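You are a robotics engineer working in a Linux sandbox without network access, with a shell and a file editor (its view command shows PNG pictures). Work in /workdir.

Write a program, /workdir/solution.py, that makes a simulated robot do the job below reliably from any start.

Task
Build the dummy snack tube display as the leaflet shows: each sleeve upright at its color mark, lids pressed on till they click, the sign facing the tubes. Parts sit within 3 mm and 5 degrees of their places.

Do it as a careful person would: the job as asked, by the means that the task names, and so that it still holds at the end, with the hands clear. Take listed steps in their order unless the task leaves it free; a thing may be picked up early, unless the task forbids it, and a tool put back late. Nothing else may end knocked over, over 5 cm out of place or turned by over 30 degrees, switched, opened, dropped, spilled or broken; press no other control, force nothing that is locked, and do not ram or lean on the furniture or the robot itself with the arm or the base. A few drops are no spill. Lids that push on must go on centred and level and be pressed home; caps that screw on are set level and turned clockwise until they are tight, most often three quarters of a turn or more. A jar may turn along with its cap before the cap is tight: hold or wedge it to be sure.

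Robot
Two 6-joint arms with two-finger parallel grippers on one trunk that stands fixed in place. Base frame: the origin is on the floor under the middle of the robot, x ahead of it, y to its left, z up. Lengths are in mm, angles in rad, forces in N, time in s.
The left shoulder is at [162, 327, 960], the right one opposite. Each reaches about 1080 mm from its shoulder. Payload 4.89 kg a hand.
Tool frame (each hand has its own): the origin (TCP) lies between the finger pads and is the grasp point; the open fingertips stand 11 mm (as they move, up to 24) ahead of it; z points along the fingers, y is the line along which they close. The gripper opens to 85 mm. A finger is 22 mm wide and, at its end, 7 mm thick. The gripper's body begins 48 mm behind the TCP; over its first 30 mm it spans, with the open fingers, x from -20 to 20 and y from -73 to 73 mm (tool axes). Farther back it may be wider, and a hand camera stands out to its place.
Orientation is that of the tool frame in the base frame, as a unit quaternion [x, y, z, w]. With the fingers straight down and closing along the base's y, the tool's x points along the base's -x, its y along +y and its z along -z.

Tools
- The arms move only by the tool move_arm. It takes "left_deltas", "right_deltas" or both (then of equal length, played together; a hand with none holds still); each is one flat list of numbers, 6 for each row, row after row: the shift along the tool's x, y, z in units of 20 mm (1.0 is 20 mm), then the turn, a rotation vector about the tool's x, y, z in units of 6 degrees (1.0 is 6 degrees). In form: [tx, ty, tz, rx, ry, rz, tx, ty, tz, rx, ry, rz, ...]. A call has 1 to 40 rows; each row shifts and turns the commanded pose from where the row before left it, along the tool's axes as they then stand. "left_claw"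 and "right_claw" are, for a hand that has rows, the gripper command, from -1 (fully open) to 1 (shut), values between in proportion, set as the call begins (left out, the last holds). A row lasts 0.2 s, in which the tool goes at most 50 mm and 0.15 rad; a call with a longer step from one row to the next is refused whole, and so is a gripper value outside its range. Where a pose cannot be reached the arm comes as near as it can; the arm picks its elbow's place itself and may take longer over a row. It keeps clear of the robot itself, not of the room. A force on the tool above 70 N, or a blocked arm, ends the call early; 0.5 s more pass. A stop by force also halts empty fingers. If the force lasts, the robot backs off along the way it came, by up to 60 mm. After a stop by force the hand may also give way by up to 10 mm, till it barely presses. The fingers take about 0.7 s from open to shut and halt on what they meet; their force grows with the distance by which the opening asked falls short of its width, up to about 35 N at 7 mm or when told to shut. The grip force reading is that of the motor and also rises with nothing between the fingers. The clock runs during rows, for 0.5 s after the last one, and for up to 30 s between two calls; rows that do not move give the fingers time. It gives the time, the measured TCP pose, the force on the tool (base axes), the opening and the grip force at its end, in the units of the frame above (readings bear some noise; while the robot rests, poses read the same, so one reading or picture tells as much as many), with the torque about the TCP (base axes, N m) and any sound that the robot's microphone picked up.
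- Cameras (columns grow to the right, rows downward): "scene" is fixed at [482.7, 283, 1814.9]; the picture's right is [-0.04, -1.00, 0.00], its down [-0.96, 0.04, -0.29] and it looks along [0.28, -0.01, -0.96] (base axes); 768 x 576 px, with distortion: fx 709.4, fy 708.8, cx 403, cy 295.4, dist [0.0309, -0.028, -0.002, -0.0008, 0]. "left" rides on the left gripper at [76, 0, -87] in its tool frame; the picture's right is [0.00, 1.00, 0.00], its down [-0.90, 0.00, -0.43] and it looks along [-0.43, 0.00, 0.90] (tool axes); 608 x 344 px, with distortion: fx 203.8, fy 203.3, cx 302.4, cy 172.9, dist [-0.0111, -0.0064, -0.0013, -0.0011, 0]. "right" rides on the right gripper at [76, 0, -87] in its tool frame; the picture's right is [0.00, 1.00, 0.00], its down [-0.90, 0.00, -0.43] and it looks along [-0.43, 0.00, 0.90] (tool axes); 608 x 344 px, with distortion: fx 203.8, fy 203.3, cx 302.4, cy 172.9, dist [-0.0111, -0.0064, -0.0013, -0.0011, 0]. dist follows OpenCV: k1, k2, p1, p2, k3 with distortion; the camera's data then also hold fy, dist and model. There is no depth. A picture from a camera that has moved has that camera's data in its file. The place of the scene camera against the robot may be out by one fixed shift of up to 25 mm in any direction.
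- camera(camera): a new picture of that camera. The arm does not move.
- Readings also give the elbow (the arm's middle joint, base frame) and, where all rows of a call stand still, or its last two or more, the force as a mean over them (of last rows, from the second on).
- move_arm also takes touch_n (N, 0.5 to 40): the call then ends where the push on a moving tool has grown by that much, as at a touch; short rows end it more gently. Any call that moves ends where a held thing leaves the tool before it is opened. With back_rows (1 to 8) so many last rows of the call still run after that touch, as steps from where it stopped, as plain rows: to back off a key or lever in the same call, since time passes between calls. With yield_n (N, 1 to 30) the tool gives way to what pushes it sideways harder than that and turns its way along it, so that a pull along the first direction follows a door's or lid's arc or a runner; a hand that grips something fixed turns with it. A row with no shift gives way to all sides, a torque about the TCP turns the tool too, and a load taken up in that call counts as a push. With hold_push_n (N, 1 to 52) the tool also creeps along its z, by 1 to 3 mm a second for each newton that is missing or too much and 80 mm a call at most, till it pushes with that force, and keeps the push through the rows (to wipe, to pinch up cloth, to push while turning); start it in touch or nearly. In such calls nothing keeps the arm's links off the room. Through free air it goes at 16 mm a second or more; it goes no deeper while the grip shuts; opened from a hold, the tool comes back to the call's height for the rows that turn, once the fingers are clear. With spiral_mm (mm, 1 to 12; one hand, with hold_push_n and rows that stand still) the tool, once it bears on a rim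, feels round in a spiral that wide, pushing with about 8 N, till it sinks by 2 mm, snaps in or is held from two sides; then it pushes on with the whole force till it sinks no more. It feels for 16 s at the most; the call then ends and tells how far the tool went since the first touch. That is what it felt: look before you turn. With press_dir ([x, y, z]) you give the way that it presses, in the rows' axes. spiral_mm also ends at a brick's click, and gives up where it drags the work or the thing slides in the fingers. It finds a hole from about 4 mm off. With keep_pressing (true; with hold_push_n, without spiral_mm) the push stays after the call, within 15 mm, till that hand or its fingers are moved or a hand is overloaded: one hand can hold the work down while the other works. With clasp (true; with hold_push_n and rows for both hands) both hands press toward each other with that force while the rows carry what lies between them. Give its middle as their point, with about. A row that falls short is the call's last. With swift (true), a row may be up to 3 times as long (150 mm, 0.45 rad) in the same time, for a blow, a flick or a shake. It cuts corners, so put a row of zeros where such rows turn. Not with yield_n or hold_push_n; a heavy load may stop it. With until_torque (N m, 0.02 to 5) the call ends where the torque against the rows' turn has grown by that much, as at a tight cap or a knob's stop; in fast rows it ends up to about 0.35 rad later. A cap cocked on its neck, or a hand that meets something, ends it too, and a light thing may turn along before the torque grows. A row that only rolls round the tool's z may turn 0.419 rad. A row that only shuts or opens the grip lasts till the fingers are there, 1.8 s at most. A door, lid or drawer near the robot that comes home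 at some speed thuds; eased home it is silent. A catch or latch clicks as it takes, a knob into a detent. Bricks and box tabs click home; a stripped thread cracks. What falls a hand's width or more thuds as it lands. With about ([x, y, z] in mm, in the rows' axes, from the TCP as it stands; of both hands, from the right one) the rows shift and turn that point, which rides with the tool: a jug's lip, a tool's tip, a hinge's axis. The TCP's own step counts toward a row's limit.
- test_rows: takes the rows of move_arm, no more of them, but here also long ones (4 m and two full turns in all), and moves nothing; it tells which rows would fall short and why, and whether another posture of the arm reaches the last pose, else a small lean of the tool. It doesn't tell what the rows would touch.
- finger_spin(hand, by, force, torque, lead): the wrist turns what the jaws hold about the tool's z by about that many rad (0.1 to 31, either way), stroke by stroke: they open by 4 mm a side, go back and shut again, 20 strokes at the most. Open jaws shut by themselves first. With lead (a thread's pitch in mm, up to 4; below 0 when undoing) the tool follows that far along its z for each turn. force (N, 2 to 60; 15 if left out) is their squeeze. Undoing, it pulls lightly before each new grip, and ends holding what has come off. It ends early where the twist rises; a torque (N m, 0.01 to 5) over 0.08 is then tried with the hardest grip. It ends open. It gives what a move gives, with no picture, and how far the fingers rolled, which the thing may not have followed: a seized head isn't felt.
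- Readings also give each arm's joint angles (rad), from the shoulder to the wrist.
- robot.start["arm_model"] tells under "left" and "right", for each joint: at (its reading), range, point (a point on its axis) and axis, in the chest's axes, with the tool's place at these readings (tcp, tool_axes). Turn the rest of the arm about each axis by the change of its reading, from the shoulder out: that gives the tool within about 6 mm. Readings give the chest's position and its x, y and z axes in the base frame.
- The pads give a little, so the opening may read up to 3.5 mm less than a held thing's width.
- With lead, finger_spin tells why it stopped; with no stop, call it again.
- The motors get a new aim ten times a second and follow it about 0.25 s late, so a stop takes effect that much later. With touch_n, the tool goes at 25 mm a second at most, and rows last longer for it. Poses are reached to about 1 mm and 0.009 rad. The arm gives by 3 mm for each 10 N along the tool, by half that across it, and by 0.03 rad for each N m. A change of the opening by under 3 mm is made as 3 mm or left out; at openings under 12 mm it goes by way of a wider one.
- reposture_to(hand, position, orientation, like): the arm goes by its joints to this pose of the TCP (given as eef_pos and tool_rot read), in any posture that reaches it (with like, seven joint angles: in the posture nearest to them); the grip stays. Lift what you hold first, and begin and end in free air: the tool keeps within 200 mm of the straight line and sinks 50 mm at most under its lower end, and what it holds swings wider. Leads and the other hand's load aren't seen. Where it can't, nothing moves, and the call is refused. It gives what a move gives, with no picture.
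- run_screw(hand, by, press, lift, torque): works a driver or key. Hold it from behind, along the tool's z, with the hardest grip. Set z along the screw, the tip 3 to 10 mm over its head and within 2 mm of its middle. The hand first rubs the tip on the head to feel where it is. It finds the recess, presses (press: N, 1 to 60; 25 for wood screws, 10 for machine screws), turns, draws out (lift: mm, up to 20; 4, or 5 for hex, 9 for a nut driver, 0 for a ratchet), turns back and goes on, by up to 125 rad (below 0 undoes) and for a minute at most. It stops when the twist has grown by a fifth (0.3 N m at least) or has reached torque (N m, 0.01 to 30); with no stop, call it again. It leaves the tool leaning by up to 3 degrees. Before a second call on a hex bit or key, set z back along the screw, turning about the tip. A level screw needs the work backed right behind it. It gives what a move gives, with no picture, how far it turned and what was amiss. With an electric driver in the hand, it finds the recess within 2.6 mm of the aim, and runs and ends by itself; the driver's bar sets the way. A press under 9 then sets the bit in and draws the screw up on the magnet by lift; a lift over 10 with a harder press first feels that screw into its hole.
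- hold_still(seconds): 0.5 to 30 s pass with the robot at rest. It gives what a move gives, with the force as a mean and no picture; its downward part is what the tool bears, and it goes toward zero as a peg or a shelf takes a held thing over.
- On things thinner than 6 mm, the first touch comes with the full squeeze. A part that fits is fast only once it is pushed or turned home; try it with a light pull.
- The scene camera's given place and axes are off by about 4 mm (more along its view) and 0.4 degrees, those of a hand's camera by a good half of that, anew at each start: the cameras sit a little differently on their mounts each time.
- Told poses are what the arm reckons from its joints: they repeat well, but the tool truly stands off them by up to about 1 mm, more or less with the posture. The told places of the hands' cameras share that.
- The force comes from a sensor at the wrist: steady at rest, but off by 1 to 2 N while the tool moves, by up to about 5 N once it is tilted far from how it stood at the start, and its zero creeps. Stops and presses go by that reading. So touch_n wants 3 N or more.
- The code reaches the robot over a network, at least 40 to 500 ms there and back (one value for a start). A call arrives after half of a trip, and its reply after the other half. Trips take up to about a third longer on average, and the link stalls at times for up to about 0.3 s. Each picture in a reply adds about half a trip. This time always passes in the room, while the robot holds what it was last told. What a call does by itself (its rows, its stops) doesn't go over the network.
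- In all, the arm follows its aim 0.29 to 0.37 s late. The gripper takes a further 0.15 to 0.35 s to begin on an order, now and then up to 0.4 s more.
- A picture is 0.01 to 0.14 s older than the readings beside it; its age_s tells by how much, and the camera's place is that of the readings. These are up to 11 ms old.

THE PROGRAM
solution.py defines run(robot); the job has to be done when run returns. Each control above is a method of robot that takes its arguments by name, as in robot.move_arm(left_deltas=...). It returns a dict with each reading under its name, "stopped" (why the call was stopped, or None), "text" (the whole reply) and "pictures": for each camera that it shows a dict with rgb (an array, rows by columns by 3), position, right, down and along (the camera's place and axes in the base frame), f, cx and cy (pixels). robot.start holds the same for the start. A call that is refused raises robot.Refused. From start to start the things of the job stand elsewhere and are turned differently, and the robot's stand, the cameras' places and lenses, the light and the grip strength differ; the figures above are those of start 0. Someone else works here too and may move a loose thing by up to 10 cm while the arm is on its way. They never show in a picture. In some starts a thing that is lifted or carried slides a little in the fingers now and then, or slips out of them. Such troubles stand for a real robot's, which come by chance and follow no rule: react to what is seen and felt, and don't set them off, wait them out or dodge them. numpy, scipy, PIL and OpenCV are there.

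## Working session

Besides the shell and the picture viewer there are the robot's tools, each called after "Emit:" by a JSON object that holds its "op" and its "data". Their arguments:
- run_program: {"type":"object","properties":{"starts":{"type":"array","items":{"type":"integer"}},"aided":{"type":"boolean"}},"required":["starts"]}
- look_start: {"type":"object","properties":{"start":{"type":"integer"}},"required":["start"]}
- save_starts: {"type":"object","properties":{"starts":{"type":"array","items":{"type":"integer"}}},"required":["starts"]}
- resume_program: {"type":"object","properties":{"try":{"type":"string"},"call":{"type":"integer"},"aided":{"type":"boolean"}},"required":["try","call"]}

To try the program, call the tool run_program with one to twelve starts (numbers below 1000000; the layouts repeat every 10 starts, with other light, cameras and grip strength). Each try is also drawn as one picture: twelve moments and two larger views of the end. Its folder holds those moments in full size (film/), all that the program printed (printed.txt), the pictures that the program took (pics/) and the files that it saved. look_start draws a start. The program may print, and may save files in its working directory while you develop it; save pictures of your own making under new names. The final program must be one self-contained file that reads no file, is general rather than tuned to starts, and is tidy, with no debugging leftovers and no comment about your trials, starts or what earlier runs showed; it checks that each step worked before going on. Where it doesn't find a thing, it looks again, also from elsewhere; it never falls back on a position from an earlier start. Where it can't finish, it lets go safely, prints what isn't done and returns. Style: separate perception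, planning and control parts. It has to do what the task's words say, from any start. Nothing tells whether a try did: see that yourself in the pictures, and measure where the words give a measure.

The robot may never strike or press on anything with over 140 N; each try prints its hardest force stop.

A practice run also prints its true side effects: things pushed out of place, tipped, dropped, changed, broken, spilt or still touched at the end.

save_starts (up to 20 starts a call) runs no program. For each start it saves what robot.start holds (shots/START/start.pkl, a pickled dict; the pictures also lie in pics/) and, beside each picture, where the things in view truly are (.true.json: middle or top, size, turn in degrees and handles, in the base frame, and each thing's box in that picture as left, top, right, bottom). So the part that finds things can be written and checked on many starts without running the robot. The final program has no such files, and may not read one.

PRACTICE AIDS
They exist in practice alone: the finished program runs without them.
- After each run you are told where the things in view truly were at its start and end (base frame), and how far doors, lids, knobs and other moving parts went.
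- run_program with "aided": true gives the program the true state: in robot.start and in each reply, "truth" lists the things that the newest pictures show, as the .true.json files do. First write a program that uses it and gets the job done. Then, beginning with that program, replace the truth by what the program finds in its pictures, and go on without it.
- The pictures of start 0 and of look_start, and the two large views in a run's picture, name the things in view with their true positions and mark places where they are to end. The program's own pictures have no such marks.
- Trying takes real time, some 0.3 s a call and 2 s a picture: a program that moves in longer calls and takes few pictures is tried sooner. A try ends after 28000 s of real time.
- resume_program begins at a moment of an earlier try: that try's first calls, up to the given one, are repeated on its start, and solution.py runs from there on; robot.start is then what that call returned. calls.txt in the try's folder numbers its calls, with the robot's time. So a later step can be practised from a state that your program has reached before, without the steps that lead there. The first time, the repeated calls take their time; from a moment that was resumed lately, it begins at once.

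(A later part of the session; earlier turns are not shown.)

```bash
    for end, offset, facing, degrees in itertools.product((-1, 1), (70, 86, 50, 25), (1, -1), range(-60, 61, 10)):
        tool = tool_frame(np.zeros(3), 0.0 if end * facing > 0 else np.pi, math.radians(degrees))
        tool = tool.shifted(np.array([end * offset, 0, SIGN_HEIGHT - 17]) - tool.R @ [0, 0, 9.0])
        body = tool.carry(hand_balls(3.0))
        body = body[body[:, 3] > 20]
        if (sign.distance(body[:, :3]) - body[:, 3]).min() > 8:
            grasps.append((0.4 * abs(degrees) + 0.3 * abs(offset - 70) + 8 * (facing < 0), end, tool))
    return grasps


def sign_corner(end):
    return np.array([end * SIGN_HALF, 0.0, 0.0])


def sign_entry(slot, end, height):
    """The sign's frame, tilted, with the corner at one end over the slot at a height above the stand."""
    corner = slot.to_world(sign_corner(end))
    return slot.turned(end * SIGN_TILT * slot.R[:, 1], corner).shifted(
        (SLOT_DEPTH + height) * UP - end * SIGN_INSET * slot.R[:, 0])


def plan_sign(arm, world):
    """A move that takes the sign from its rest to over the slot, and the end at which it is held."""
    sign, slot = world.sign, world.slot()
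    planner = Planner(arm, world.things([sign]), world.table_z)
    grasps = sign_grasps()
    picks = [sign.frame @ grasp for _, _, grasp in grasps]
    ways_in = [[pick, backed(pick, 50), lift_pose(arm, pick, REST_HEIGHT - REST_FLOOR + 9)] for pick in picks]
    ways_out = [[slot @ grasp, backed(slot @ grasp, 50), sign_entry(slot, end, HOVER) @ grasp,
                 slot.shifted(12 * UP) @ grasp] for _, end, grasp in grasps]
    costs = (pose_costs(planner, ways_in, hand_balls(40.0), 6.0) + pose_costs(planner, ways_out, hand_balls(30.0), 5.0)
             + [cost for cost, _, _ in grasps])
    return first_with_way(planner, [Move(sign, 40.0, taking[1], taking[0], taking[2], giving[2], slot, cost)
                                    for taking, giving, cost in zip(ways_in, ways_out, costs) if np.isfinite(cost)])
'''
open('/workdir/dev/p2_plan.py','w').write(new)
E
sed -i "s/for _f in ('p0_head','p1_see'):/for _f in ('p0_head','p1_see','p1_world','p2_plan'):/; s/th=Thing(k,standing(c\[0\],c\[1\],z),n.split()\[0\] if k=='sleeve' else None); th.tilt/th=Thing(k,standing(c[0],c[1],z),1.0,np.array([50.*(n.split()[0]==q) for q in COLORS])); th.tilt/" dev/lib.py
cat > dev/t_plan.py <<'E'
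exec(open('/workdir/dev/lib.py').read())
import time
def true_world(s):
    st=pickle.load(open(f'/workdir/shots/{s}/start.pkl','rb')); w=World(); T={}
    for q in (s,s+10):
        for t in truth_things(json.load(open(f'/workdir/shots/{q}/pics/000_scene.true.json'))['things']): T[(t.kind,*np.round(t.frame.p[:2]/25))]=t if not any(u.kind==t.kind and np.linalg.norm(u.frame.p-t.frame.p)<20 for u in T.values() if u) else T.get((t.kind,*np.round(t.frame.p[:2]/25)))
    for t in T.values():
        if t is None: continue
        if t.kind=='stand': w.stand=t
        elif t.kind=='sign': w.sign=t; w.rest=Thing('rest',t.frame.shifted(-5*UP))
        elif t.kind in SHAPES: w.loose.append(t)
    try: lf=pickle.load(open(f'/workdir/tmp/leaf{s}.pkl','rb'))
    except Exception:
        v=View(st['pictures']['scene']); f=w._find_one(v,'leaflet',w.ground(12.,within=600.),5,LEAFLET_LEAN).frame; lf=(f.p,f.R); pickle.dump(lf,open(f'/workdir/tmp/leaf{s}.pkl','wb'))
    w.leaflet=Thing('leaflet',Frame(*lf)); w.trodden=[t.frame.p for t in w.things()]
    arms=sorted([Arm(n,st) for n in('left','right')],key=lambda a:np.linalg.norm(a.mount-w.stand.frame.p))
    return w,arms
if __name__=='__main__':
  for s in map(int,sys.argv[1:]):
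    w,arms=true_world(s); line=f'{s} {arms[0].name}: '; t0=time.time(); worst=0
    for kind in SHAPES:
        line+=f' | {kind[0]} '
        for part in sorted([p for p in w.loose if p.kind==kind],key=lambda p:np.linalg.norm(p.frame.p-w.stand.frame.p)):
            free=[i for i in range(3) if len(w.stacks[i])==list(SHAPES).index(kind)]
            i=COLORS.index(part.color) if kind=='sleeve' else min(free,key=lambda i:np.linalg.norm(w.pocket(i)-part.frame.p))
            sh=SHAPES[kind]; t1=time.time(); m=plan_part(arms[0],w,part,w.seat(i,kind),sh.entry-sh.seat,w.stacks[i]); worst=max(worst,time.time()-t1)
            line+=f'{np.degrees(tool_pose(m.pick)[4]):.0f}/{m.cost:.0f}/{len(m.way)} ' if m else f'NONE({np.linalg.norm((part.frame.p-arms[0].mount)[:2]):.0f}) '
            part.frame=Frame(w.seat(i,kind)); w.loose.remove(part); w.stacks[i].append(part)
    m=plan_sign(arms[0],w)
    print(line,'| sign',m and (np.degrees(tool_pose(m.pick)[4]).round(),w.sign.frame.to_local(m.pick.p)[0].round(),round(m.cost),len(m.way)),f'{time.time()-t0:.0f}s worst {worst:.1f}')
E
python dev/t_plan.py 0 1 2 3 4 5 6 7 8 9
```

```text
0 left:  | w -0/23/3 -0/23/4 -0/23/3  | c -0/0/3 -0/2/3 -0/0/3  | s -0/3/3 -0/2/3 -0/0/3  | l -0/7/3 -20/21/3 -0/7/3  | sign (np.float64(-10.0), np.float64(72.0), 6, 3) 8s worst 0.9
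1 left:  | w -12/27/3 -0/23/3 -12/33/3  | c -12/6/3 -0/0/3 -0/0/3  | s -0/3/3 -0/0/3 -0/9/3  | l -0/7/3 -12/13/3 -0/7/3  | sign (np.float64(-20.0), np.float64(73.0), 10, 6) 9s worst 0.9
2 left:  | w -12/27/3 -0/23/3 -12/27/3  | c -0/0/3 -12/9/4 -0/0/4  | s -0/1/3 -12/7/3 -0/0/3  | l -0/7/3 -0/7/3 -20/25/3  | sign (np.float64(-0.0), np.float64(70.0), 6, 3) 9s worst 1.1
3 left:  | w -0/23/3 -0/23/3 -0/23/3  | c -12/6/3 -12/7/3 -12/13/4  | s -0/1/3 -0/0/3 -0/0/3  | l -0/7/3 20/34/3 -0/7/3  | sign (np.float64(-20.0), np.float64(73.0), 10, 3) 9s worst 1.2
4 left:  | w -0/23/3 -0/23/4 -28/44/3  | c -0/0/3 -0/0/3 -0/1/3  | s -12/7/3 -0/0/3 -0/0/3  | l -0/7/3 -12/13/3 -0/7/3  | sign None 7s worst 0.8
5 left:  | w -0/23/3 -0/23/3 -12/28/3  | c -0/2/3 -12/6/3 -0/2/3  | s -0/0/3 -0/0/3 -0/0/3  | l -0/7/3 -28/27/3 -0/7/3  | sign (np.float64(-10.0), np.float64(72.0), 6, 6) 8s worst 1.1
6 left:  | w -0/23/3 -12/27/3 -0/23/3  | c -0/0/3 -0/4/3 -12/8/3  | s -0/0/3 -0/0/3 -0/0/3  | l -12/13/3 -0/7/3 -0/8/3  | sign (np.float64(-0.0), np.float64(70.0), 10, 5) 7s worst 0.8
7 right:  | w -0/23/3 -0/23/3 42/75/4  | c -0/0/3 -0/0/3 -35/38/3  | s -0/3/3 -0/0/3 -35/35/3  | l -0/10/3 -0/7/3 -0/7/3  | sign (np.float64(-0.0), np.float64(-70.0), 2, 4) 35s worst 25.6
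8 right:  | w -0/23/3 -0/23/3 -0/23/3  | c -0/0/3 -12/11/3 -0/2/4  | s -0/1/3 -0/0/3 -28/20/3  | l -0/7/3 -0/7/3 -0/7/3  | sign (np.float64(-0.0), np.float64(-70.0), 2, 3) 8s worst 1.2
9 left:  | w -0/23/3 -12/27/3 -42/58/3  | c -0/0/3 -0/0/3 -0/0/3  | s -0/0/3 -0/0/3 -0/0/3  | l -0/7/3 -12/20/3 -0/7/3  | sign (np.float64(-0.0), np.float64(70.0), 2, 4) 8s worst 1.0
```

```bash
cd /workdir/dev; ls -la; cat p0_head.py
```

```text
total 176
drwxr-xr-x 2 agent agent  4096 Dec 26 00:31 .
drwxr-xr-x 8 agent agent  4096 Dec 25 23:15 ..
-rw-r--r-- 1 agent agent  1398 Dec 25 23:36 dbg.py
-rw-r--r-- 1 agent agent  2926 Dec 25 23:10 e1.py
-rw-r--r-- 1 agent agent  9183 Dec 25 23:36 e2.py
-rw-r--r-- 1 agent agent 11267 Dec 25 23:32 e3.py
-rw-r--r-- 1 agent agent  1898 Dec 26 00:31 lib.py
-rw-r--r-- 1 agent agent  2099 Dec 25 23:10 lib0.py
-rw-r--r-- 1 agent agent   740 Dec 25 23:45 logs.py
-rw-r--r-- 1 agent agent  1590 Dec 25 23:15 m1.py
-rw-r--r-- 1 agent agent   853 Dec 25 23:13 mont.py
-rw-r--r-- 1 agent agent  8061 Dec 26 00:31 p0_head.py
-rw-r--r-- 1 agent agent 22934 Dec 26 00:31 p1_see.py
-rw-r--r-- 1 agent agent 15820 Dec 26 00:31 p1_world.py
-rw-r--r-- 1 agent agent 22127 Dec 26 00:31 p2_plan.py
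-rw-r--r-- 1 agent agent  3739 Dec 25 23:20 p3_ctl.py
-rw-r--r-- 1 agent agent   157 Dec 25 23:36 show.sh
-rw-r--r-- 1 agent agent   705 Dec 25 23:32 t2.py
-rw-r--r-- 1 agent agent  1328 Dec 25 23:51 t_cal.py
-rw-r--r-- 1 agent agent   429 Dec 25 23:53 t_cal2.py
-rw-r--r-- 1 agent agent  2436 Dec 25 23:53 t_dims.py
-rw-r--r-- 1 agent agent  1865 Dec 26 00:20 t_find.py
-rw-r--r-- 1 agent agent  2071 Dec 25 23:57 t_hand.py
-rw-r--r-- 1 agent agent  1120 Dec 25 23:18 t_kin.py
-rw-r--r-- 1 agent agent  2394 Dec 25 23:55 t_pdims.py
-rw-r--r-- 1 agent agent  2317 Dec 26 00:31 t_plan.py
"""Builds the snack tube display: weights, cores, sleeves, lids, then the sign.

The file has five parts: the model of the things, perception, planning, control and the job.
Lengths are in mm, angles in rad, forces in N, places in the robot's base frame.
"""
import itertools
import math
from dataclasses import dataclass, field
from functools import cached_property

import cv2
import numpy as np
from scipy.sparse.csgraph import dijkstra
from scipy.spatial.transform import Rotation

# ======================================================================================
# The things
# ======================================================================================

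UP = np.array([0.0, 0.0, 1.0])
NOMINAL_TABLE_Z = 740.0
COLORS = ("green", "pink", "blue")

# The stand's x runs along it and its y from the marks to the slot. The sign is printed on its -y face.
BOXES = {"stand": (270.0, 120.0, 23.0), "sign": (200.0, 3.0, 180.0), "rest": (120.0, 56.0, 21.0),
         "leaflet": (420.0, 4.0, 297.0)}
STAND_HALF, STAND_HEIGHT = (135.0, 60.0), 23.0
POCKET_X, POCKET_Y, POCKET_DEPTH = (-87.0, 0.0, 87.0), -14.0, 5.0
MARK_HALF, MARK_Y = (26.0, 6.5), -53.5
SLOT_HALF, SLOT_Y, SLOT_DEPTH = (101.0, 1.9), 46.05, 17.0
SIGN_HALF, SIGN_HEIGHT = 100.0, 180.0
REST_HALF, REST_HEIGHT, REST_FLOOR = (60.0, 28.0), 21.0, 5.0
LEAFLET_LEAN = math.radians(30)

DISC_HEIGHT, KNOB_RADIUS, KNOB_TOP_RADIUS = 9.5, 11.0, 9.4
CORE_TOP_RADIUS, CORE_TAPER = 22.0, 3.0
SLEEVE_BORE, SLEEVE_BAND = 24.3, 6.5


@dataclass(frozen=True)
class Shape:
    """A round part: its size, where and how hard it is gripped, and how it joins the display."""
    radius: float
    height: float
    grip_width: float
    tip_height: float       # of the fingertips over the part's foot
    squeeze: float          # how far the opening asked falls short of the width
    seat: float             # of its foot over the pocket's floor, once it is home
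    entry: float            # the same, where it first meets what it goes on


SHAPES = {
    "weight": Shape(27.0, 29.0, 22.0, 12.0, 22.0, 0.0, POCKET_DEPTH),
    "core": Shape(24.0, 83.0, 48.0, 52.0, 20.0, DISC_HEIGHT, 29.0),
    "sleeve": Shape(27.0, 86.0, 54.0, 56.0, 7.0, DISC_HEIGHT, DISC_HEIGHT + 83.0),
    "lid": Shape(29.5, 15.0, 59.0, 2.0, 7.0, DISC_HEIGHT + 74.0, DISC_HEIGHT + 86.0),
}


def wrap(angle):
    return (angle + np.pi) % (2 * np.pi) - np.pi


def unit(v):
    return v / np.maximum(np.linalg.norm(v, axis=-1, keepdims=True), 1e-9)


def heading(angle):
    return np.array([math.cos(angle), math.sin(angle), 0.0])


def turn_z(angle):
    c, s = math.cos(angle), math.sin(angle)
    return np.array([[c, -s, 0.0], [s, c, 0.0], [0.0, 0.0, 1.0]])


def turn(vector):
    return Rotation.from_rotvec(vector).as_matrix()


@dataclass(frozen=True, eq=False)
class Frame:
    """A place and its axes (the columns of R)."""
    p: np.ndarray
    R: np.ndarray = field(default_factory=lambda: np.eye(3))

    def __matmul__(self, other):
        return Frame(self.p + self.R @ other.p, self.R @ other.R)

    def inverse(self):
        return Frame(-self.R.T @ self.p, self.R.T)

    def to_world(self, points):
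        return np.asarray(points, float) @ self.R.T + self.p

    def to_local(self, points):
        return (np.asarray(points, float) - self.p) @ self.R

    def shifted(self, by):
        return Frame(self.p + by, self.R)

    def turned(self, vector, about):
        """Turned by a rotation vector in the base's axes about a point."""
        spin = turn(vector)
        return Frame(about + spin @ (self.p - about), spin @ self.R)

    def carry(self, balls):
        """Balls (x, y, z, radius) given in this frame, in the base's."""
        return np.c_[self.to_world(balls[:, :3]), balls[:, 3]]

    @property
    def yaw(self):
        return math.atan2(self.R[1, 0], self.R[0, 0])

    @property
    def tilt(self):
        return math.acos(np.clip(self.R[2, 2], -1, 1))


ORIGIN = Frame(np.zeros(3))


def standing(x, y, z, yaw=0.0):
    return Frame(np.array([x, y, z], float), turn_z(yaw))


def grid(*axes):
    return np.stack(np.meshgrid(*axes, indexing="ij"), -1).reshape(-1, len(axes)).astype(float)


def fingertip_reach(opening):
    """How far the fingertips stand ahead of the TCP; they swing on a parallel linkage."""
    return math.sqrt(57.5 ** 2 - (opening / 2 - 5.7) ** 2) - 33.0


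def hand_balls(opening):
    """The hand as balls (x, y, z, radius) in the tool frame."""
    half, tip = opening / 2, fingertip_reach(opening)
    balls = []
    for side in (-1, 1):
        for x in (-7.0, 0.0, 7.0):
            balls += [(x, side * (half + 3.7), tip - back, 4.0) for back in (4, 11, 18, 26)]
        for x in (-6.0, 6.0):
            balls += [(x, side * (half + 8), tip - 27, 7.5), (x, side * (half + 10), tip - 40, 9.5),
                      (x, side * (half + 22), tip - 51, 9.5)]
        for share in (0.3, 0.65, 1.0):
            z = (tip - 51) * (1 - share) - 84 * share
            balls += [(x, side * ((half + 22) * (1 - share) + 52 * share), z, 12.0) for x in (-8.0, 8.0)]
        balls += [(0.0, side * 22, -82.0, 22.0)]
    balls += [(0.0, 0.0, -105.0, 41.0), (0.0, 0.0, -140.0, 46.0)]
    balls += [(82.0, 0.0, -97.0, 22.0), (55.0, 0.0, -112.0, 12.0)]
    balls += [(-48.0, y, z, 22.0) for y in (-15.0, 15.0) for z in (-112.0, -132.0)]
    return np.array(balls)



@dataclass(eq=False)
class Thing:
    """Something on the table. Its frame's origin is the middle of its foot."""
    kind: str
    frame: Frame
    error: float = 30.0     # how well its place is known
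    votes: np.ndarray = field(default_factory=lambda: np.zeros(len(COLORS)))

    @property
    def color(self):
        """A sleeve's colour, once enough of its side has been seen."""
        return COLORS[self.votes.argmax()] if self.votes.max() > 5 + 0.7 * self.votes.sum() else None

    @property
    def upright(self):
        return self.frame.tilt < 0.1

    @property
    def half(self):
        """Half of its size along its own axes."""
        if self.kind in SHAPES:
            shape = SHAPES[self.kind]
            return np.array([shape.radius, shape.radius, shape.height / 2])
        return np.array(BOXES[self.kind]) / 2

    @property
    def centre(self):
        return self.frame.to_world(self.half[2] * UP)

    def surface(self):
        """Points that span its hull."""
        if self.kind in SHAPES:
            angles = np.arange(20) * np.pi / 10
            ring = np.stack([np.cos(angles), np.sin(angles), 0 * angles], 1)
            levels = [(self.half[0], 0.0), (self.half[0], 2 * self.half[2])]
            if self.kind == "weight":
                levels[1:] = [(self.half[0], DISC_HEIGHT), (KNOB_RADIUS, 2 * self.half[2])]
            return self.frame.to_world(np.vstack([radius * ring + z * UP for radius, z in levels]))
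        shares = np.linspace(-1, 1, 7)
        grid = np.stack(np.meshgrid(shares, (-1, 1), shares + 1), -1).reshape(-1, 3)
        return self.frame.to_world(grid * self.half)

    def distance(self, points):
        """How far points lie outside of it."""
        local = self.frame.to_local(points)
        if self.kind not in SHAPES:
            gaps = [np.abs(local - self.half[2] * UP) - self.half]
        else:
            across, pieces = np.hypot(local[..., 0], local[..., 1]), [(self.half[0], self.half[2])]
            if self.kind == "weight":
                pieces = [(self.half[0], DISC_HEIGHT / 2), (KNOB_RADIUS, self.half[2])]
            gaps = [np.stack([across - radius, np.abs(local[..., 2] - half) - half], -1) for radius, half in pieces]
        return np.minimum.reduce([np.linalg.norm(np.maximum(gap, 0), axis=-1) + np.minimum(gap.max(-1), 0)
                                  for gap in gaps])


def resting(kind, place, yaw=0.0, tilt=0.0):
    """The frame of a thing that rests with its middle over a place, its top tilted toward its +y."""
    thing = Thing(kind, Frame(np.zeros(3), turn_z(yaw) @ turn([-tilt, 0, 0])))
    return thing.frame.shifted(place - np.r_[thing.centre[:2], thing.surface()[:, 2].min()])
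```

```bash
cd /workdir/dev; cat p1_see.py
```

```text
# ======================================================================================
# Perception
# ======================================================================================

ANY_TINT = (0.0, 0.0, 0.0)
BRIGHT = (0.58, 0.58, 0.58)
DARK = (-0.58, -0.58, -0.58)
YELLOW = (0.41, 0.41, -0.82)
WARM = (0.71, 0.0, -0.71)
PINK = (0.71, -0.71, 0.0)
HUES = {"yellow": (42, 72, 0.18), "wood": (16, 54, 0.24), "green": (85, 170, 0.3), "pink": (300, 358, 0.3),
        "blue": (198, 245, 0.35)}     # from, to (degrees) and the least saturation
SLIVER = 0.015      # the angle under which a face's two edges run together


def camera_frame(picture):
    axes = np.array([picture["right"], picture["down"], picture["along"]], float).T
    return Frame(np.array(picture["position"], float), Rotation.from_matrix(axes).as_matrix())


class View:
    """One picture with its camera. The correction is the camera's true place against the told one."""

    def __init__(self, picture, correction=ORIGIN):
        self.told = camera_frame(picture)
        self.frame = self.told @ correction
        self.focal = np.array([picture["f"], picture.get("fy", picture["f"])], float)
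        self.middle = np.array([picture["cx"], picture["cy"]], float)
        self.dist = np.array(picture.get("dist", np.zeros(5)), float)
        self.rgb = cv2.GaussianBlur(np.asarray(picture["rgb"], np.float32), (0, 0), 0.6)
        self.size = np.array(self.rgb.shape[1::-1])
        self.robot_depth = np.full(self.rgb.shape[:2], np.inf, np.float32)

    @cached_property
    def colors(self):
        """For each name of a colour, the pixels that have it."""
        hue, saturation, value = cv2.split(cv2.cvtColor(self.rgb / 255, cv2.COLOR_RGB2HSV))
        grey = saturation < 0.3
        dull = value[grey & (value > 0.1) & (value < 0.62) & np.isinf(self.robot_depth)]
        table = np.median(dull) if dull.size else 0.4
        found = {name: (hue > low) & (hue < high) & (saturation > least) & (value > 0.12)
                 for name, (low, high, least) in HUES.items()}
        glaring = value > 0.92
        found["wood"] &= (hue < 42) | (glaring & (saturation < 0.5))
        found["yellow"] &= (saturation > 0.5) | (value > 0.75)
        wood, white = found["wood"], grey & (value > 1.5 * table)
        bore = (wood & (value < 1.6 * table)) | (value < 0.5 * table)
        found.update({"grey": grey, "pale": grey & (value > 1.05 * table), "white": white, "table": grey & ~white,
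                      "lit wood": wood & (value > table), "no wood": ~wood,
                      "tube": np.logical_or.reduce([found[name] for name in COLORS] + [bore]),
                      "print": found["pink"] | found["yellow"] | wood})
        return found

    @cached_property
    def grain(self):
        """How clearly the picture changes along one direction, as the cosine and sine of twice its angle."""
        dx, dy = (cv2.Sobel(self.rgb, cv2.CV_32F, *order) / 8 for order in ((1, 0), (0, 1)))
        xx, yy, xy = (cv2.GaussianBlur(product.sum(-1), (0, 0), 0.8) for product in (dx * dx, dy * dy, dx * dy))
        return np.stack([xx - yy, 2 * xy], -1) / (xx + yy + 10.0 ** 2)[..., None]

    def lens(self, local):
        """Pixels of points given in the camera's frame."""
        flat = local[..., :2] / np.maximum(local[..., 2:], 5.0)
        x, y = flat[..., 0], flat[..., 1]
        k1, k2, p1, p2, k3 = self.dist
        r2 = np.minimum(x * x + y * y, 4.0)
        gain = 1 + r2 * (k1 + r2 * (k2 + r2 * k3))
        near = r2 < 4.0
        bent = np.stack([x * gain + near * (2 * p1 * x * y + p2 * (r2 + 2 * x * x)),
                         y * gain + near * (p1 * (r2 + 2 * y * y) + 2 * p2 * x * y)], -1)
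        return bent * self.focal + self.middle

    def pixels(self, points):
        return self.lens(self.frame.to_local(points))

    def inside(self, pixels, margin=2):
        return ((pixels >= margin) & (pixels <= self.size - 1 - margin)).all(-1)

    def at(self, image, pixels):
        """An image's values at the nearest pixels."""
        whole = np.clip(np.rint(pixels), 0, self.size - 1).astype(int)
        return image[whole[..., 1], whole[..., 0]]

    def _cover(self, depth, points, distance):
        local = self.frame.to_local(points)
        local = local[local[:, 2] > 10]
        if len(local) >= 3:
            hull = cv2.convexHull(np.rint(np.clip(self.lens(local), -4000, 4000)).astype(np.int32))
            x, y, w, h = cv2.boundingRect(hull)
            window = depth[max(y, 0):max(y + h, 0), max(x, 0):max(x + w, 0)]
            if window.size:
                mask = np.zeros(window.shape, np.uint8)
                cv2.fillConvexPoly(mask, hull - (max(x, 0), max(y, 0)), 1)
                window[(mask > 0) & (window > distance)] = distance

    def mask_robot(self, balls):
        """Marks what the robot hides, given as balls (x, y, z, radius)."""
        angles = np.arange(10) * np.pi / 5
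        for *centre, radius in balls:
            ray = centre - self.frame.p
            if np.linalg.norm(ray) > radius + 10:
                side = unit(np.cross(ray, self.frame.R[:, 0]))
                ring = np.outer(np.cos(angles), side) + np.outer(np.sin(angles), unit(np.cross(ray, side)))
                self._cover(self.robot_depth, centre + 1.08 * radius * ring, 0.0)

    def depth_of(self, things):
        """For each pixel, how far away the robot or the nearest of these things is."""
        depth = self.robot_depth.copy()
        for thing in things:
            if thing.kind != "stand":
                self._cover(depth, thing.surface(), np.linalg.norm(thing.centre - self.frame.p))
        return cv2.erode(depth, np.ones((5, 5), np.uint8))

    def unhidden(self, local, depth):
        pixels = self.lens(local)
        return (self.inside(pixels) & (local[..., 2] > 20)
                & (np.linalg.norm(local, axis=-1) < self.at(depth, pixels)))

    def find_edges(self, pixels, normals, tints, reach):
        """Looks along each normal for an edge whose inner side has more of the tint.

        Returns the edges' offsets in pixels and their strengths.
        """
        steps = np.arange(-math.ceil(2 * reach) - 2, math.ceil(2 * reach) + 3) / 2
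        along = normals[:, ::-1] * [1, -1]
        profile = 0.0
        for aside in (-1.0, 0.0, 1.0):
            samples = (pixels + aside * along)[:, None] + steps[:, None] * normals[:, None]
            profile = profile + cv2.remap(self.rgb, samples.astype(np.float32), None, cv2.INTER_CUBIC,
                                          borderMode=cv2.BORDER_REPLICATE) / 3
        fall = profile[:, :-2] - profile[:, 2:]
        strength = np.where(tints.any(1)[:, None], np.einsum("nsc,nc->ns", fall, tints),
                            np.linalg.norm(fall, axis=-1))
        before, here, after = strength[:, :-2], strength[:, 1:-1], strength[:, 2:]
        places = steps[2:-2]
        merit = np.where((here >= before) & (here > after) & (here > 4),
                         np.sqrt(np.abs(here)) * np.exp(-(places / reach) ** 2), 0)
        rows, best = np.arange(len(pixels)), merit.argmax(1)
        a, b, c = before[rows, best], here[rows, best], after[rows, best]
        offsets = places[best] + 0.25 * np.clip((c - a) / np.maximum(2 * b - a - c, 1e-6), -1, 1)
        return offsets, np.where(merit[rows, best] > 0, b, 0.0)


@dataclass
class Outline:
    """Points on a thing's edges in its own frame, each with the edge's direction, the way out
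    of the thing, the tint of its inner side and whether it is in sight."""
    points: np.ndarray
    tangents: np.ndarray
    outward: np.ndarray
    tints: np.ndarray
    in_sight: np.ndarray

    @staticmethod
    def joined(pieces):
        """Each piece is a tuple of the five fields, broadcast to (eyes, points)."""
        columns = [[np.broadcast_to(value, piece[4].shape + (3,)) for value in piece[:4]] + [piece[4]]
                   for piece in pieces]
        return Outline(*(np.concatenate(column, axis=1) for column in zip(*columns)))

    def first(self, keep):
        """The kept points of the first eye."""
        return Outline(*(value[0][keep] for value in vars(self).values()))


def ring_edge(eyes, count, radius, z, upper, lower, tint, crease=None, below=None):
    """A round edge between two faces, whose normals rise by the given degrees.

    The tint holds where the edge is a contour. Where both faces are in sight, the edge is left
    out unless its upper side's tint is given as the crease, and the face below is no mere sliver.
    """
    angles = (np.arange(count) + 0.5) * 2 * np.pi / count
    radial = np.stack([np.cos(angles), np.sin(angles), 0 * angles], 1)
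    points = radius * radial + z * UP
    rays = eyes[:, None] - points

    def normal(degrees):
        return math.cos(math.radians(degrees)) * radial + math.sin(math.radians(degrees)) * UP

    over, under = (rays * normal(upper)).sum(-1), (rays * normal(lower)).sum(-1)
    both, in_sight = (over > 0) & (under > 0), (over > 0) != (under > 0)
    if crease:
        in_sight |= both & (under * (below or 1e3) > SLIVER * (rays ** 2).sum(-1))
    middle = (upper + lower) / 2
    return (points, np.cross(UP, radial), np.where(both[..., None], normal(middle - 90), normal(middle)),
            np.where(both[..., None], crease or tint, tint), in_sight)


def side_edges(eyes, count, radius, low, high, tint):
    """The two lines along which a cylinder's side turns away from the eye."""
    distance = np.hypot(eyes[:, 0], eyes[:, 1])
    spread = np.arccos(np.clip(radius / np.maximum(distance, 1e-6), 0, 1))
    angles = np.arctan2(eyes[:, 1], eyes[:, 0])[:, None] + spread[:, None] * np.repeat([-1, 1], count)
    radial = np.stack([np.cos(angles), np.sin(angles), 0 * angles], -1)
    heights = np.tile(low + (high - low) * (np.arange(count) + 0.5) / count, 2)
    in_sight = np.broadcast_to((distance > 1.3 * radius)[:, None], angles.shape)
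    return radius * radial + heights[:, None] * UP, UP, radial, tint, in_sight


def line_edge(eyes, spacing, a, b, outward, tint, face=UP, unless=None):
    """A straight edge of a face. It is left out where the face across it (unless) shows as a sliver."""
    a, b, face = np.array(a, float), np.array(b, float), np.array(face, float)
    count = max(1, round((np.linalg.norm(b - a) - 4) / spacing))
    points = (a + b) / 2 + np.outer((np.arange(count) + 0.5) / count - 0.5, b - a - 4 * unit(b - a))
    rays = eyes[:, None] - points
    in_sight = unit(rays) @ face > 0.08
    if unless:
        width = (rays @ np.array(outward, float)) * unless / (rays ** 2).sum(-1)
        in_sight &= (width < 0) | (width > SLIVER)
    return points, unit(b - a), np.array(outward, float), tint, in_sight


def rectangle_edges(eyes, spacing, middle, half, z, tint, sides=(0, 1, 2, 3), unless=None):
    corners = [(middle[0] + sx * half[0], middle[1] + sy * half[1], z)
               for sx, sy in ((-1, -1), (1, -1), (1, 1), (-1, 1), (-1, -1))]
    outward = [(0, -1, 0), (1, 0, 0), (0, 1, 0), (-1, 0, 0)]
    return [line_edge(eyes, spacing, corners[i], corners[i + 1], outward[i], tint, unless=unless) for i in sides]


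def face_edges(eyes, spacing, kind, side, tint):
    """The edges of a card's front (side -1) or back, the bottom one first."""
    width, thickness, height = BOXES[kind]
    corners = [(x * width / 2, side * thickness / 2, z * height) for x, z in ((-1, 0), (1, 0), (1, 1), (-1, 1), (-1, 0))]
    outward = [(0, 0, -1), (1, 0, 0), (0, 0, 1), (-1, 0, 0)]
    return [line_edge(eyes, spacing, a, b, out, tint, (0, side, 0)) for a, b, out in zip(corners, corners[1:], outward)]


def outline(kind, eyes, density=1.0):
    """The edges of a kind of thing, as seen from each of some places in its own frame."""
    n, spacing = round(64 * density), 3.0 / density
    if kind in SHAPES:
        radius, top = SHAPES[kind].radius, SHAPES[kind].height
    if kind == "weight":
        pieces = [ring_edge(eyes, n, radius, DISC_HEIGHT, 90, 0, ANY_TINT, ANY_TINT),
                  ring_edge(eyes, n // 2, KNOB_TOP_RADIUS, top, 90, 40, ANY_TINT, ANY_TINT),
                  side_edges(eyes, n // 16, KNOB_RADIUS, DISC_HEIGHT, top - 3, ANY_TINT)]
    elif kind == "core":
        pieces = [ring_edge(eyes, n, CORE_TOP_RADIUS, top, 90, 30, WARM),
                  ring_edge(eyes, n, radius, top - CORE_TAPER, 30, 0, WARM, BRIGHT, top),
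                  ring_edge(eyes, n, radius, 0.0, 0, -90, WARM),
                  side_edges(eyes, n // 4, radius, 0.0, top - CORE_TAPER, WARM)]
    elif kind == "sleeve":
        pieces = [ring_edge(eyes, n, radius, top, 90, 0, ANY_TINT, ANY_TINT),
                  ring_edge(eyes, n, SLEEVE_BORE, top, 90, 90, DARK, DARK),
                  ring_edge(eyes, n, radius - 0.8, SLEEVE_BAND, 0, 0, DARK, DARK, top),
                  side_edges(eyes, n // 4, radius, SLEEVE_BAND, top, ANY_TINT)]
    elif kind == "lid":
        pieces = [ring_edge(eyes, n, radius, top, 90, 0, YELLOW, BRIGHT, top),
                  ring_edge(eyes, n, radius, 0.0, 0, -90, YELLOW),
                  side_edges(eyes, n // 16, radius, 0.0, top, YELLOW)]
    elif kind == "stand":
        pieces = rectangle_edges(eyes, spacing, (0, 0), STAND_HALF, STAND_HEIGHT, BRIGHT, unless=STAND_HEIGHT)
        pieces += rectangle_edges(eyes, spacing, (0, SLOT_Y), SLOT_HALF, STAND_HEIGHT, DARK)
        for x in POCKET_X:
            pieces += rectangle_edges(eyes, spacing, (x, MARK_Y), MARK_HALF, STAND_HEIGHT, DARK, (1, 2, 3))
    elif kind == "leaflet":
        pieces = face_edges(eyes, 3 * spacing, kind, -1, BRIGHT)
    elif kind == "sign":
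        pieces = face_edges(eyes, spacing, kind, -1, PINK) + face_edges(eyes, spacing, kind, 1, ANY_TINT)
        pieces += rectangle_edges(eyes, spacing, (0, 0), (SIGN_HALF, BOXES[kind][1] / 2), SIGN_HEIGHT, BRIGHT, (0, 2))
    elif kind == "rest":
        pieces = rectangle_edges(eyes, spacing, (0, 0), REST_HALF, REST_HEIGHT, WARM)
        pieces = [piece[:4] + (piece[4] & (piece[0][:, 1] * eyes[:, 1:2] > -3000),) for piece in pieces]
        for side in (-1, 1):
            pieces += [(piece[0] + REST_FLOOR * UP,) + piece[1:4] + (piece[4] | (np.abs(unit(eyes)[:, 1:2]) < 0.1),)
                       for piece in face_edges(eyes, 2 * spacing, "sign", side, ANY_TINT)[1:]]
    return Outline.joined(pieces)


class Sighting:
    """The edges of one thing in one view, found near where they are expected."""

    def __init__(self, view, kind, depth):
        self.view, self.kind, self.depth = view, kind, depth

    def search(self, pose, reach):
        """The pose is the thing's frame in the camera's."""
        edges = outline(self.kind, pose.inverse().p[None])
        edges = edges.first(edges.in_sight[0] & self.view.unhidden(pose.to_world(edges.points[0]), self.depth))
        self.points = edges.points
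        pixels = self.view.lens(pose.to_world(edges.points))
        normals = unit(self.view.lens(pose.to_world(edges.points + 0.2 * edges.tangents)) - pixels)[:, ::-1] * [1, -1]
        out = self.view.lens(pose.to_world(edges.points + 0.2 * edges.outward)) - pixels
        self.normals = normals * np.where((normals * out).sum(1) < 0, -1, 1)[:, None]
        self.glow = np.sign(edges.tints.sum(1).round(1))
        offsets = strengths = np.zeros(0)
        if len(pixels):
            offsets, strengths = self.view.find_edges(pixels, self.normals, edges.tints, reach)
        self.found = pixels + offsets[:, None] * self.normals
        self.trust = strengths ** 2 / (strengths ** 2 + 12.0 ** 2)

    def errors(self, pose, glow=0.0):
        """In pixels along the normals. Bright things look wider by the glow."""
        return ((self.view.lens(pose.to_world(self.points)) - self.found) * self.normals).sum(1) + glow * self.glow


@dataclass
class Fit:
    values: np.ndarray
    spread: np.ndarray      # what is left of each value's uncertainty
    match: float            # the share of the edges in sight that were found where they belong
    count: int


def adjust(sightings, model, spread, reaches=(4.0, 2.5, 1.5, 1.5), start=None):
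    """Fits values, each near zero within its spread, so that the edges meet those in the pictures.

    For the values, the model gives each sighting's (pose, glow).
    """
    spread = np.array(spread, float)
    values = np.zeros(len(spread)) if start is None else np.array(start, float)

    def errors(at):
        return np.concatenate([s.errors(*placed) for s, placed in zip(sightings, model(at))])

    for reach in reaches:
        for sighting, (pose, _) in zip(sightings, model(values)):
            sighting.search(pose, reach)
        trust, error = np.concatenate([s.trust for s in sightings]), errors(values)
        slopes = np.stack([(errors(values + 0.01 * step) - error) * 100 for step in np.diag(spread)], 1)
        move = np.zeros(len(spread))
        for scale in np.array([0.6, 0.4, 0.3, 0.3]) * reach:
            weights = 1.5 * trust / (1 + ((error + slopes @ move) / scale) ** 2) ** 2
            information = slopes.T @ (weights[:, None] * slopes) + np.eye(len(spread))
            move = -np.linalg.solve(information, slopes.T @ (weights * error) + values / spread)
        values = values + move * spread
    match = (trust * (np.abs(errors(values)) < 0.8)).sum() / max(len(trust), 1)
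    return Fit(values, spread * np.sqrt(np.diag(np.linalg.inv(information))), match, len(trust))


@dataclass
class Probe:
    """Points of a thing, in its own frame, that show a colour, if they are seen from their side."""
    points: np.ndarray
    color: str
    facing: tuple = (0, 0, 0)
    least_cosine: float = -1.0


def probes(kind):
    if kind == "stand":
        around = np.r_[grid((-152, 152), (-40, 0, 40), [12]), grid((-110, -40, 40, 110), (-77, 77), [12])]
        return [Probe(grid((-128, -44, 44, 128), (-38, 0, 32), [STAND_HEIGHT]), "white"), Probe(around, "table")]
    if kind == "leaflet":
        row = np.linspace(-198, 198, 9)
        return [Probe(np.r_[grid(row, [0], [12]), grid((-200, 200), [0], (60, 110, 160, 210))], "white"),
                Probe(np.r_[grid(row, [-10], [-12]), grid((-224, 224), [0], (10, 40))], "table")]
    if kind == "rest":
        around = np.r_[grid((-74, 74), (-20, 20), [12]), grid((-45, 0, 45), (-44, 44), [12])]
        halves = [Probe(grid((-52, -18, 18, 52), [18 * side], [REST_HEIGHT]), "wood", (0, side, 0), -0.03)
                  for side in (-1, 1)]
        return halves + [Probe(around, "no wood"),
                         Probe(grid((-88, 0, 88), [0], (35, 100, 170)), "print", (0, -1, 0), 0.15),
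                         Probe(grid((-88, 0, 88), [0], (35, 100, 170)), "grey", (0, 1, 0), 0.15)]
    radius, top = SHAPES[kind].radius, SHAPES[kind].height
    ring = 0.7 * radius * np.array([heading(angle) for angle in np.arange(6) * np.pi / 3])
    if kind == "weight":
        return [Probe(ring + DISC_HEIGHT * UP, "pale")]
    color = {"core": "lit wood", "sleeve": "tube", "lid": "yellow"}[kind]
    return [Probe(np.r_[ring + (top - 3) * UP, ring + 0.4 * top * UP], color)]


def color_scores(view, kind, places, axes, depth):
    """For each place, how well the picture's colours suit a thing that stands there with these axes."""
    scores = np.ones(len(places))
    for probe in probes(kind):
        local = view.frame.to_local(places[:, None] + probe.points @ axes.T)
        seen = view.unhidden(local, depth)
        share = ((view.at(view.colors[probe.color], view.lens(local)) & seen).sum(1)
                 / np.maximum(seen.sum(1), 0.6 * len(probe.points)))
        scores *= np.where(unit(view.frame.p - places) @ (axes @ probe.facing) > probe.least_cosine, share, 1.0)
    return scores


def edge_scores(view, kind, places, axes, depth):
    """The same for the directions of the picture's edges. Also gives the share of the outline in sight."""
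    scores, shares = [], []
    for some in np.array_split(places, len(places) // 1500 + 1):
        edges = outline(kind, (view.frame.p - some) @ axes, 0.4)
        local = view.frame.to_local(some[:, None] + edges.points @ axes.T)
        pixels = view.lens(local)
        x, y = np.moveaxis(unit(view.lens(local + 0.3 * edges.tangents @ (axes.T @ view.frame.R)) - pixels), -1, 0)
        seen = edges.in_sight & view.unhidden(local, depth)
        grain = view.at(view.grain, pixels)
        agreement = ((y * y - x * x) * grain[..., 0] - 2 * x * y * grain[..., 1]) * seen
        count = np.maximum(edges.in_sight.sum(1), 1)
        scores.append(agreement.sum(1) / np.maximum(seen.sum(1), 0.6 * count))
        shares.append(seen.sum(1) / count)
    return np.concatenate(scores), np.concatenate(shares)


def find(view, kind, ground, depth, tilt=0.0, count=4):
    """The likeliest frames of a kind of thing that rests on some of the ground's points, with their scores."""
    is_round = kind in SHAPES
    step = {"leaflet": 0.04, "stand": 0.07, "rest": 0.1}.get(kind, 0.17)
    yaws = [0.0] if is_round and abs(math.sin(tilt)) < 0.1 else np.arange(0, 2 * np.pi, step)
    pixels = view.pixels(ground + Thing(kind, resting(kind, np.zeros(3), 0.0, tilt)).centre)
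    nearby = cv2.blur(view.colors[probes(kind)[0].color].astype(np.float32), (21, 21))
    ground = ground[view.inside(pixels, -20) & (view.at(nearby, pixels) > 0.1)]
    tries = []
    for yaw in yaws:
        origin = resting(kind, np.zeros(3), yaw, tilt)
        colors = color_scores(view, kind, ground + origin.p, origin.R, depth)
        likely = colors > 0.35
        edges = edge_scores(view, kind, ground[likely] + origin.p, origin.R, depth)[0]
        tries.append(np.c_[colors[likely] * (0.2 + edges), ground[likely], np.full(len(edges), yaw)])
    tries = np.vstack(tries)
    found = []
    while len(tries) and len(found) < count:
        best = tries[tries[:, 0].argmax()]
        tries = tries[np.linalg.norm(tries[:, 1:3] - best[1:3], axis=1) > (30 if is_round else 70)]
        found.append(climb(view, kind, best[1:4], best[4], tilt, depth, len(yaws) > 1 and step))
    return sorted(found, key=lambda pair: -pair[0])


def climb(view, kind, place, yaw, tilt, depth, yaw_step):
    """Betters a rough place and yaw on ever finer grids. Returns (score, frame)."""
    turns = (0, np.pi) if kind in ("stand", "rest") else (0,)
    for size in (4.0, 2.0, 1.0) if kind not in SHAPES else (1.5, 0.7):
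        places, tries = place + grid(*[np.arange(-3, 4) * size] * 2, [0]), []
        for angle in yaw + np.add.outer(turns, np.arange(-3, 4) * yaw_step * size / 8 if yaw_step else [0]).ravel():
            origin = resting(kind, np.zeros(3), angle, tilt)
            scores = (edge_scores(view, kind, places + origin.p, origin.R, depth)[0]
                      * np.sqrt(color_scores(view, kind, places + origin.p, origin.R, depth)))
            tries.append((scores.max(), scores.argmax(), angle))
        score, index, yaw = max(tries)
        place = places[index]
    return score, resting(kind, place, yaw, tilt)
```

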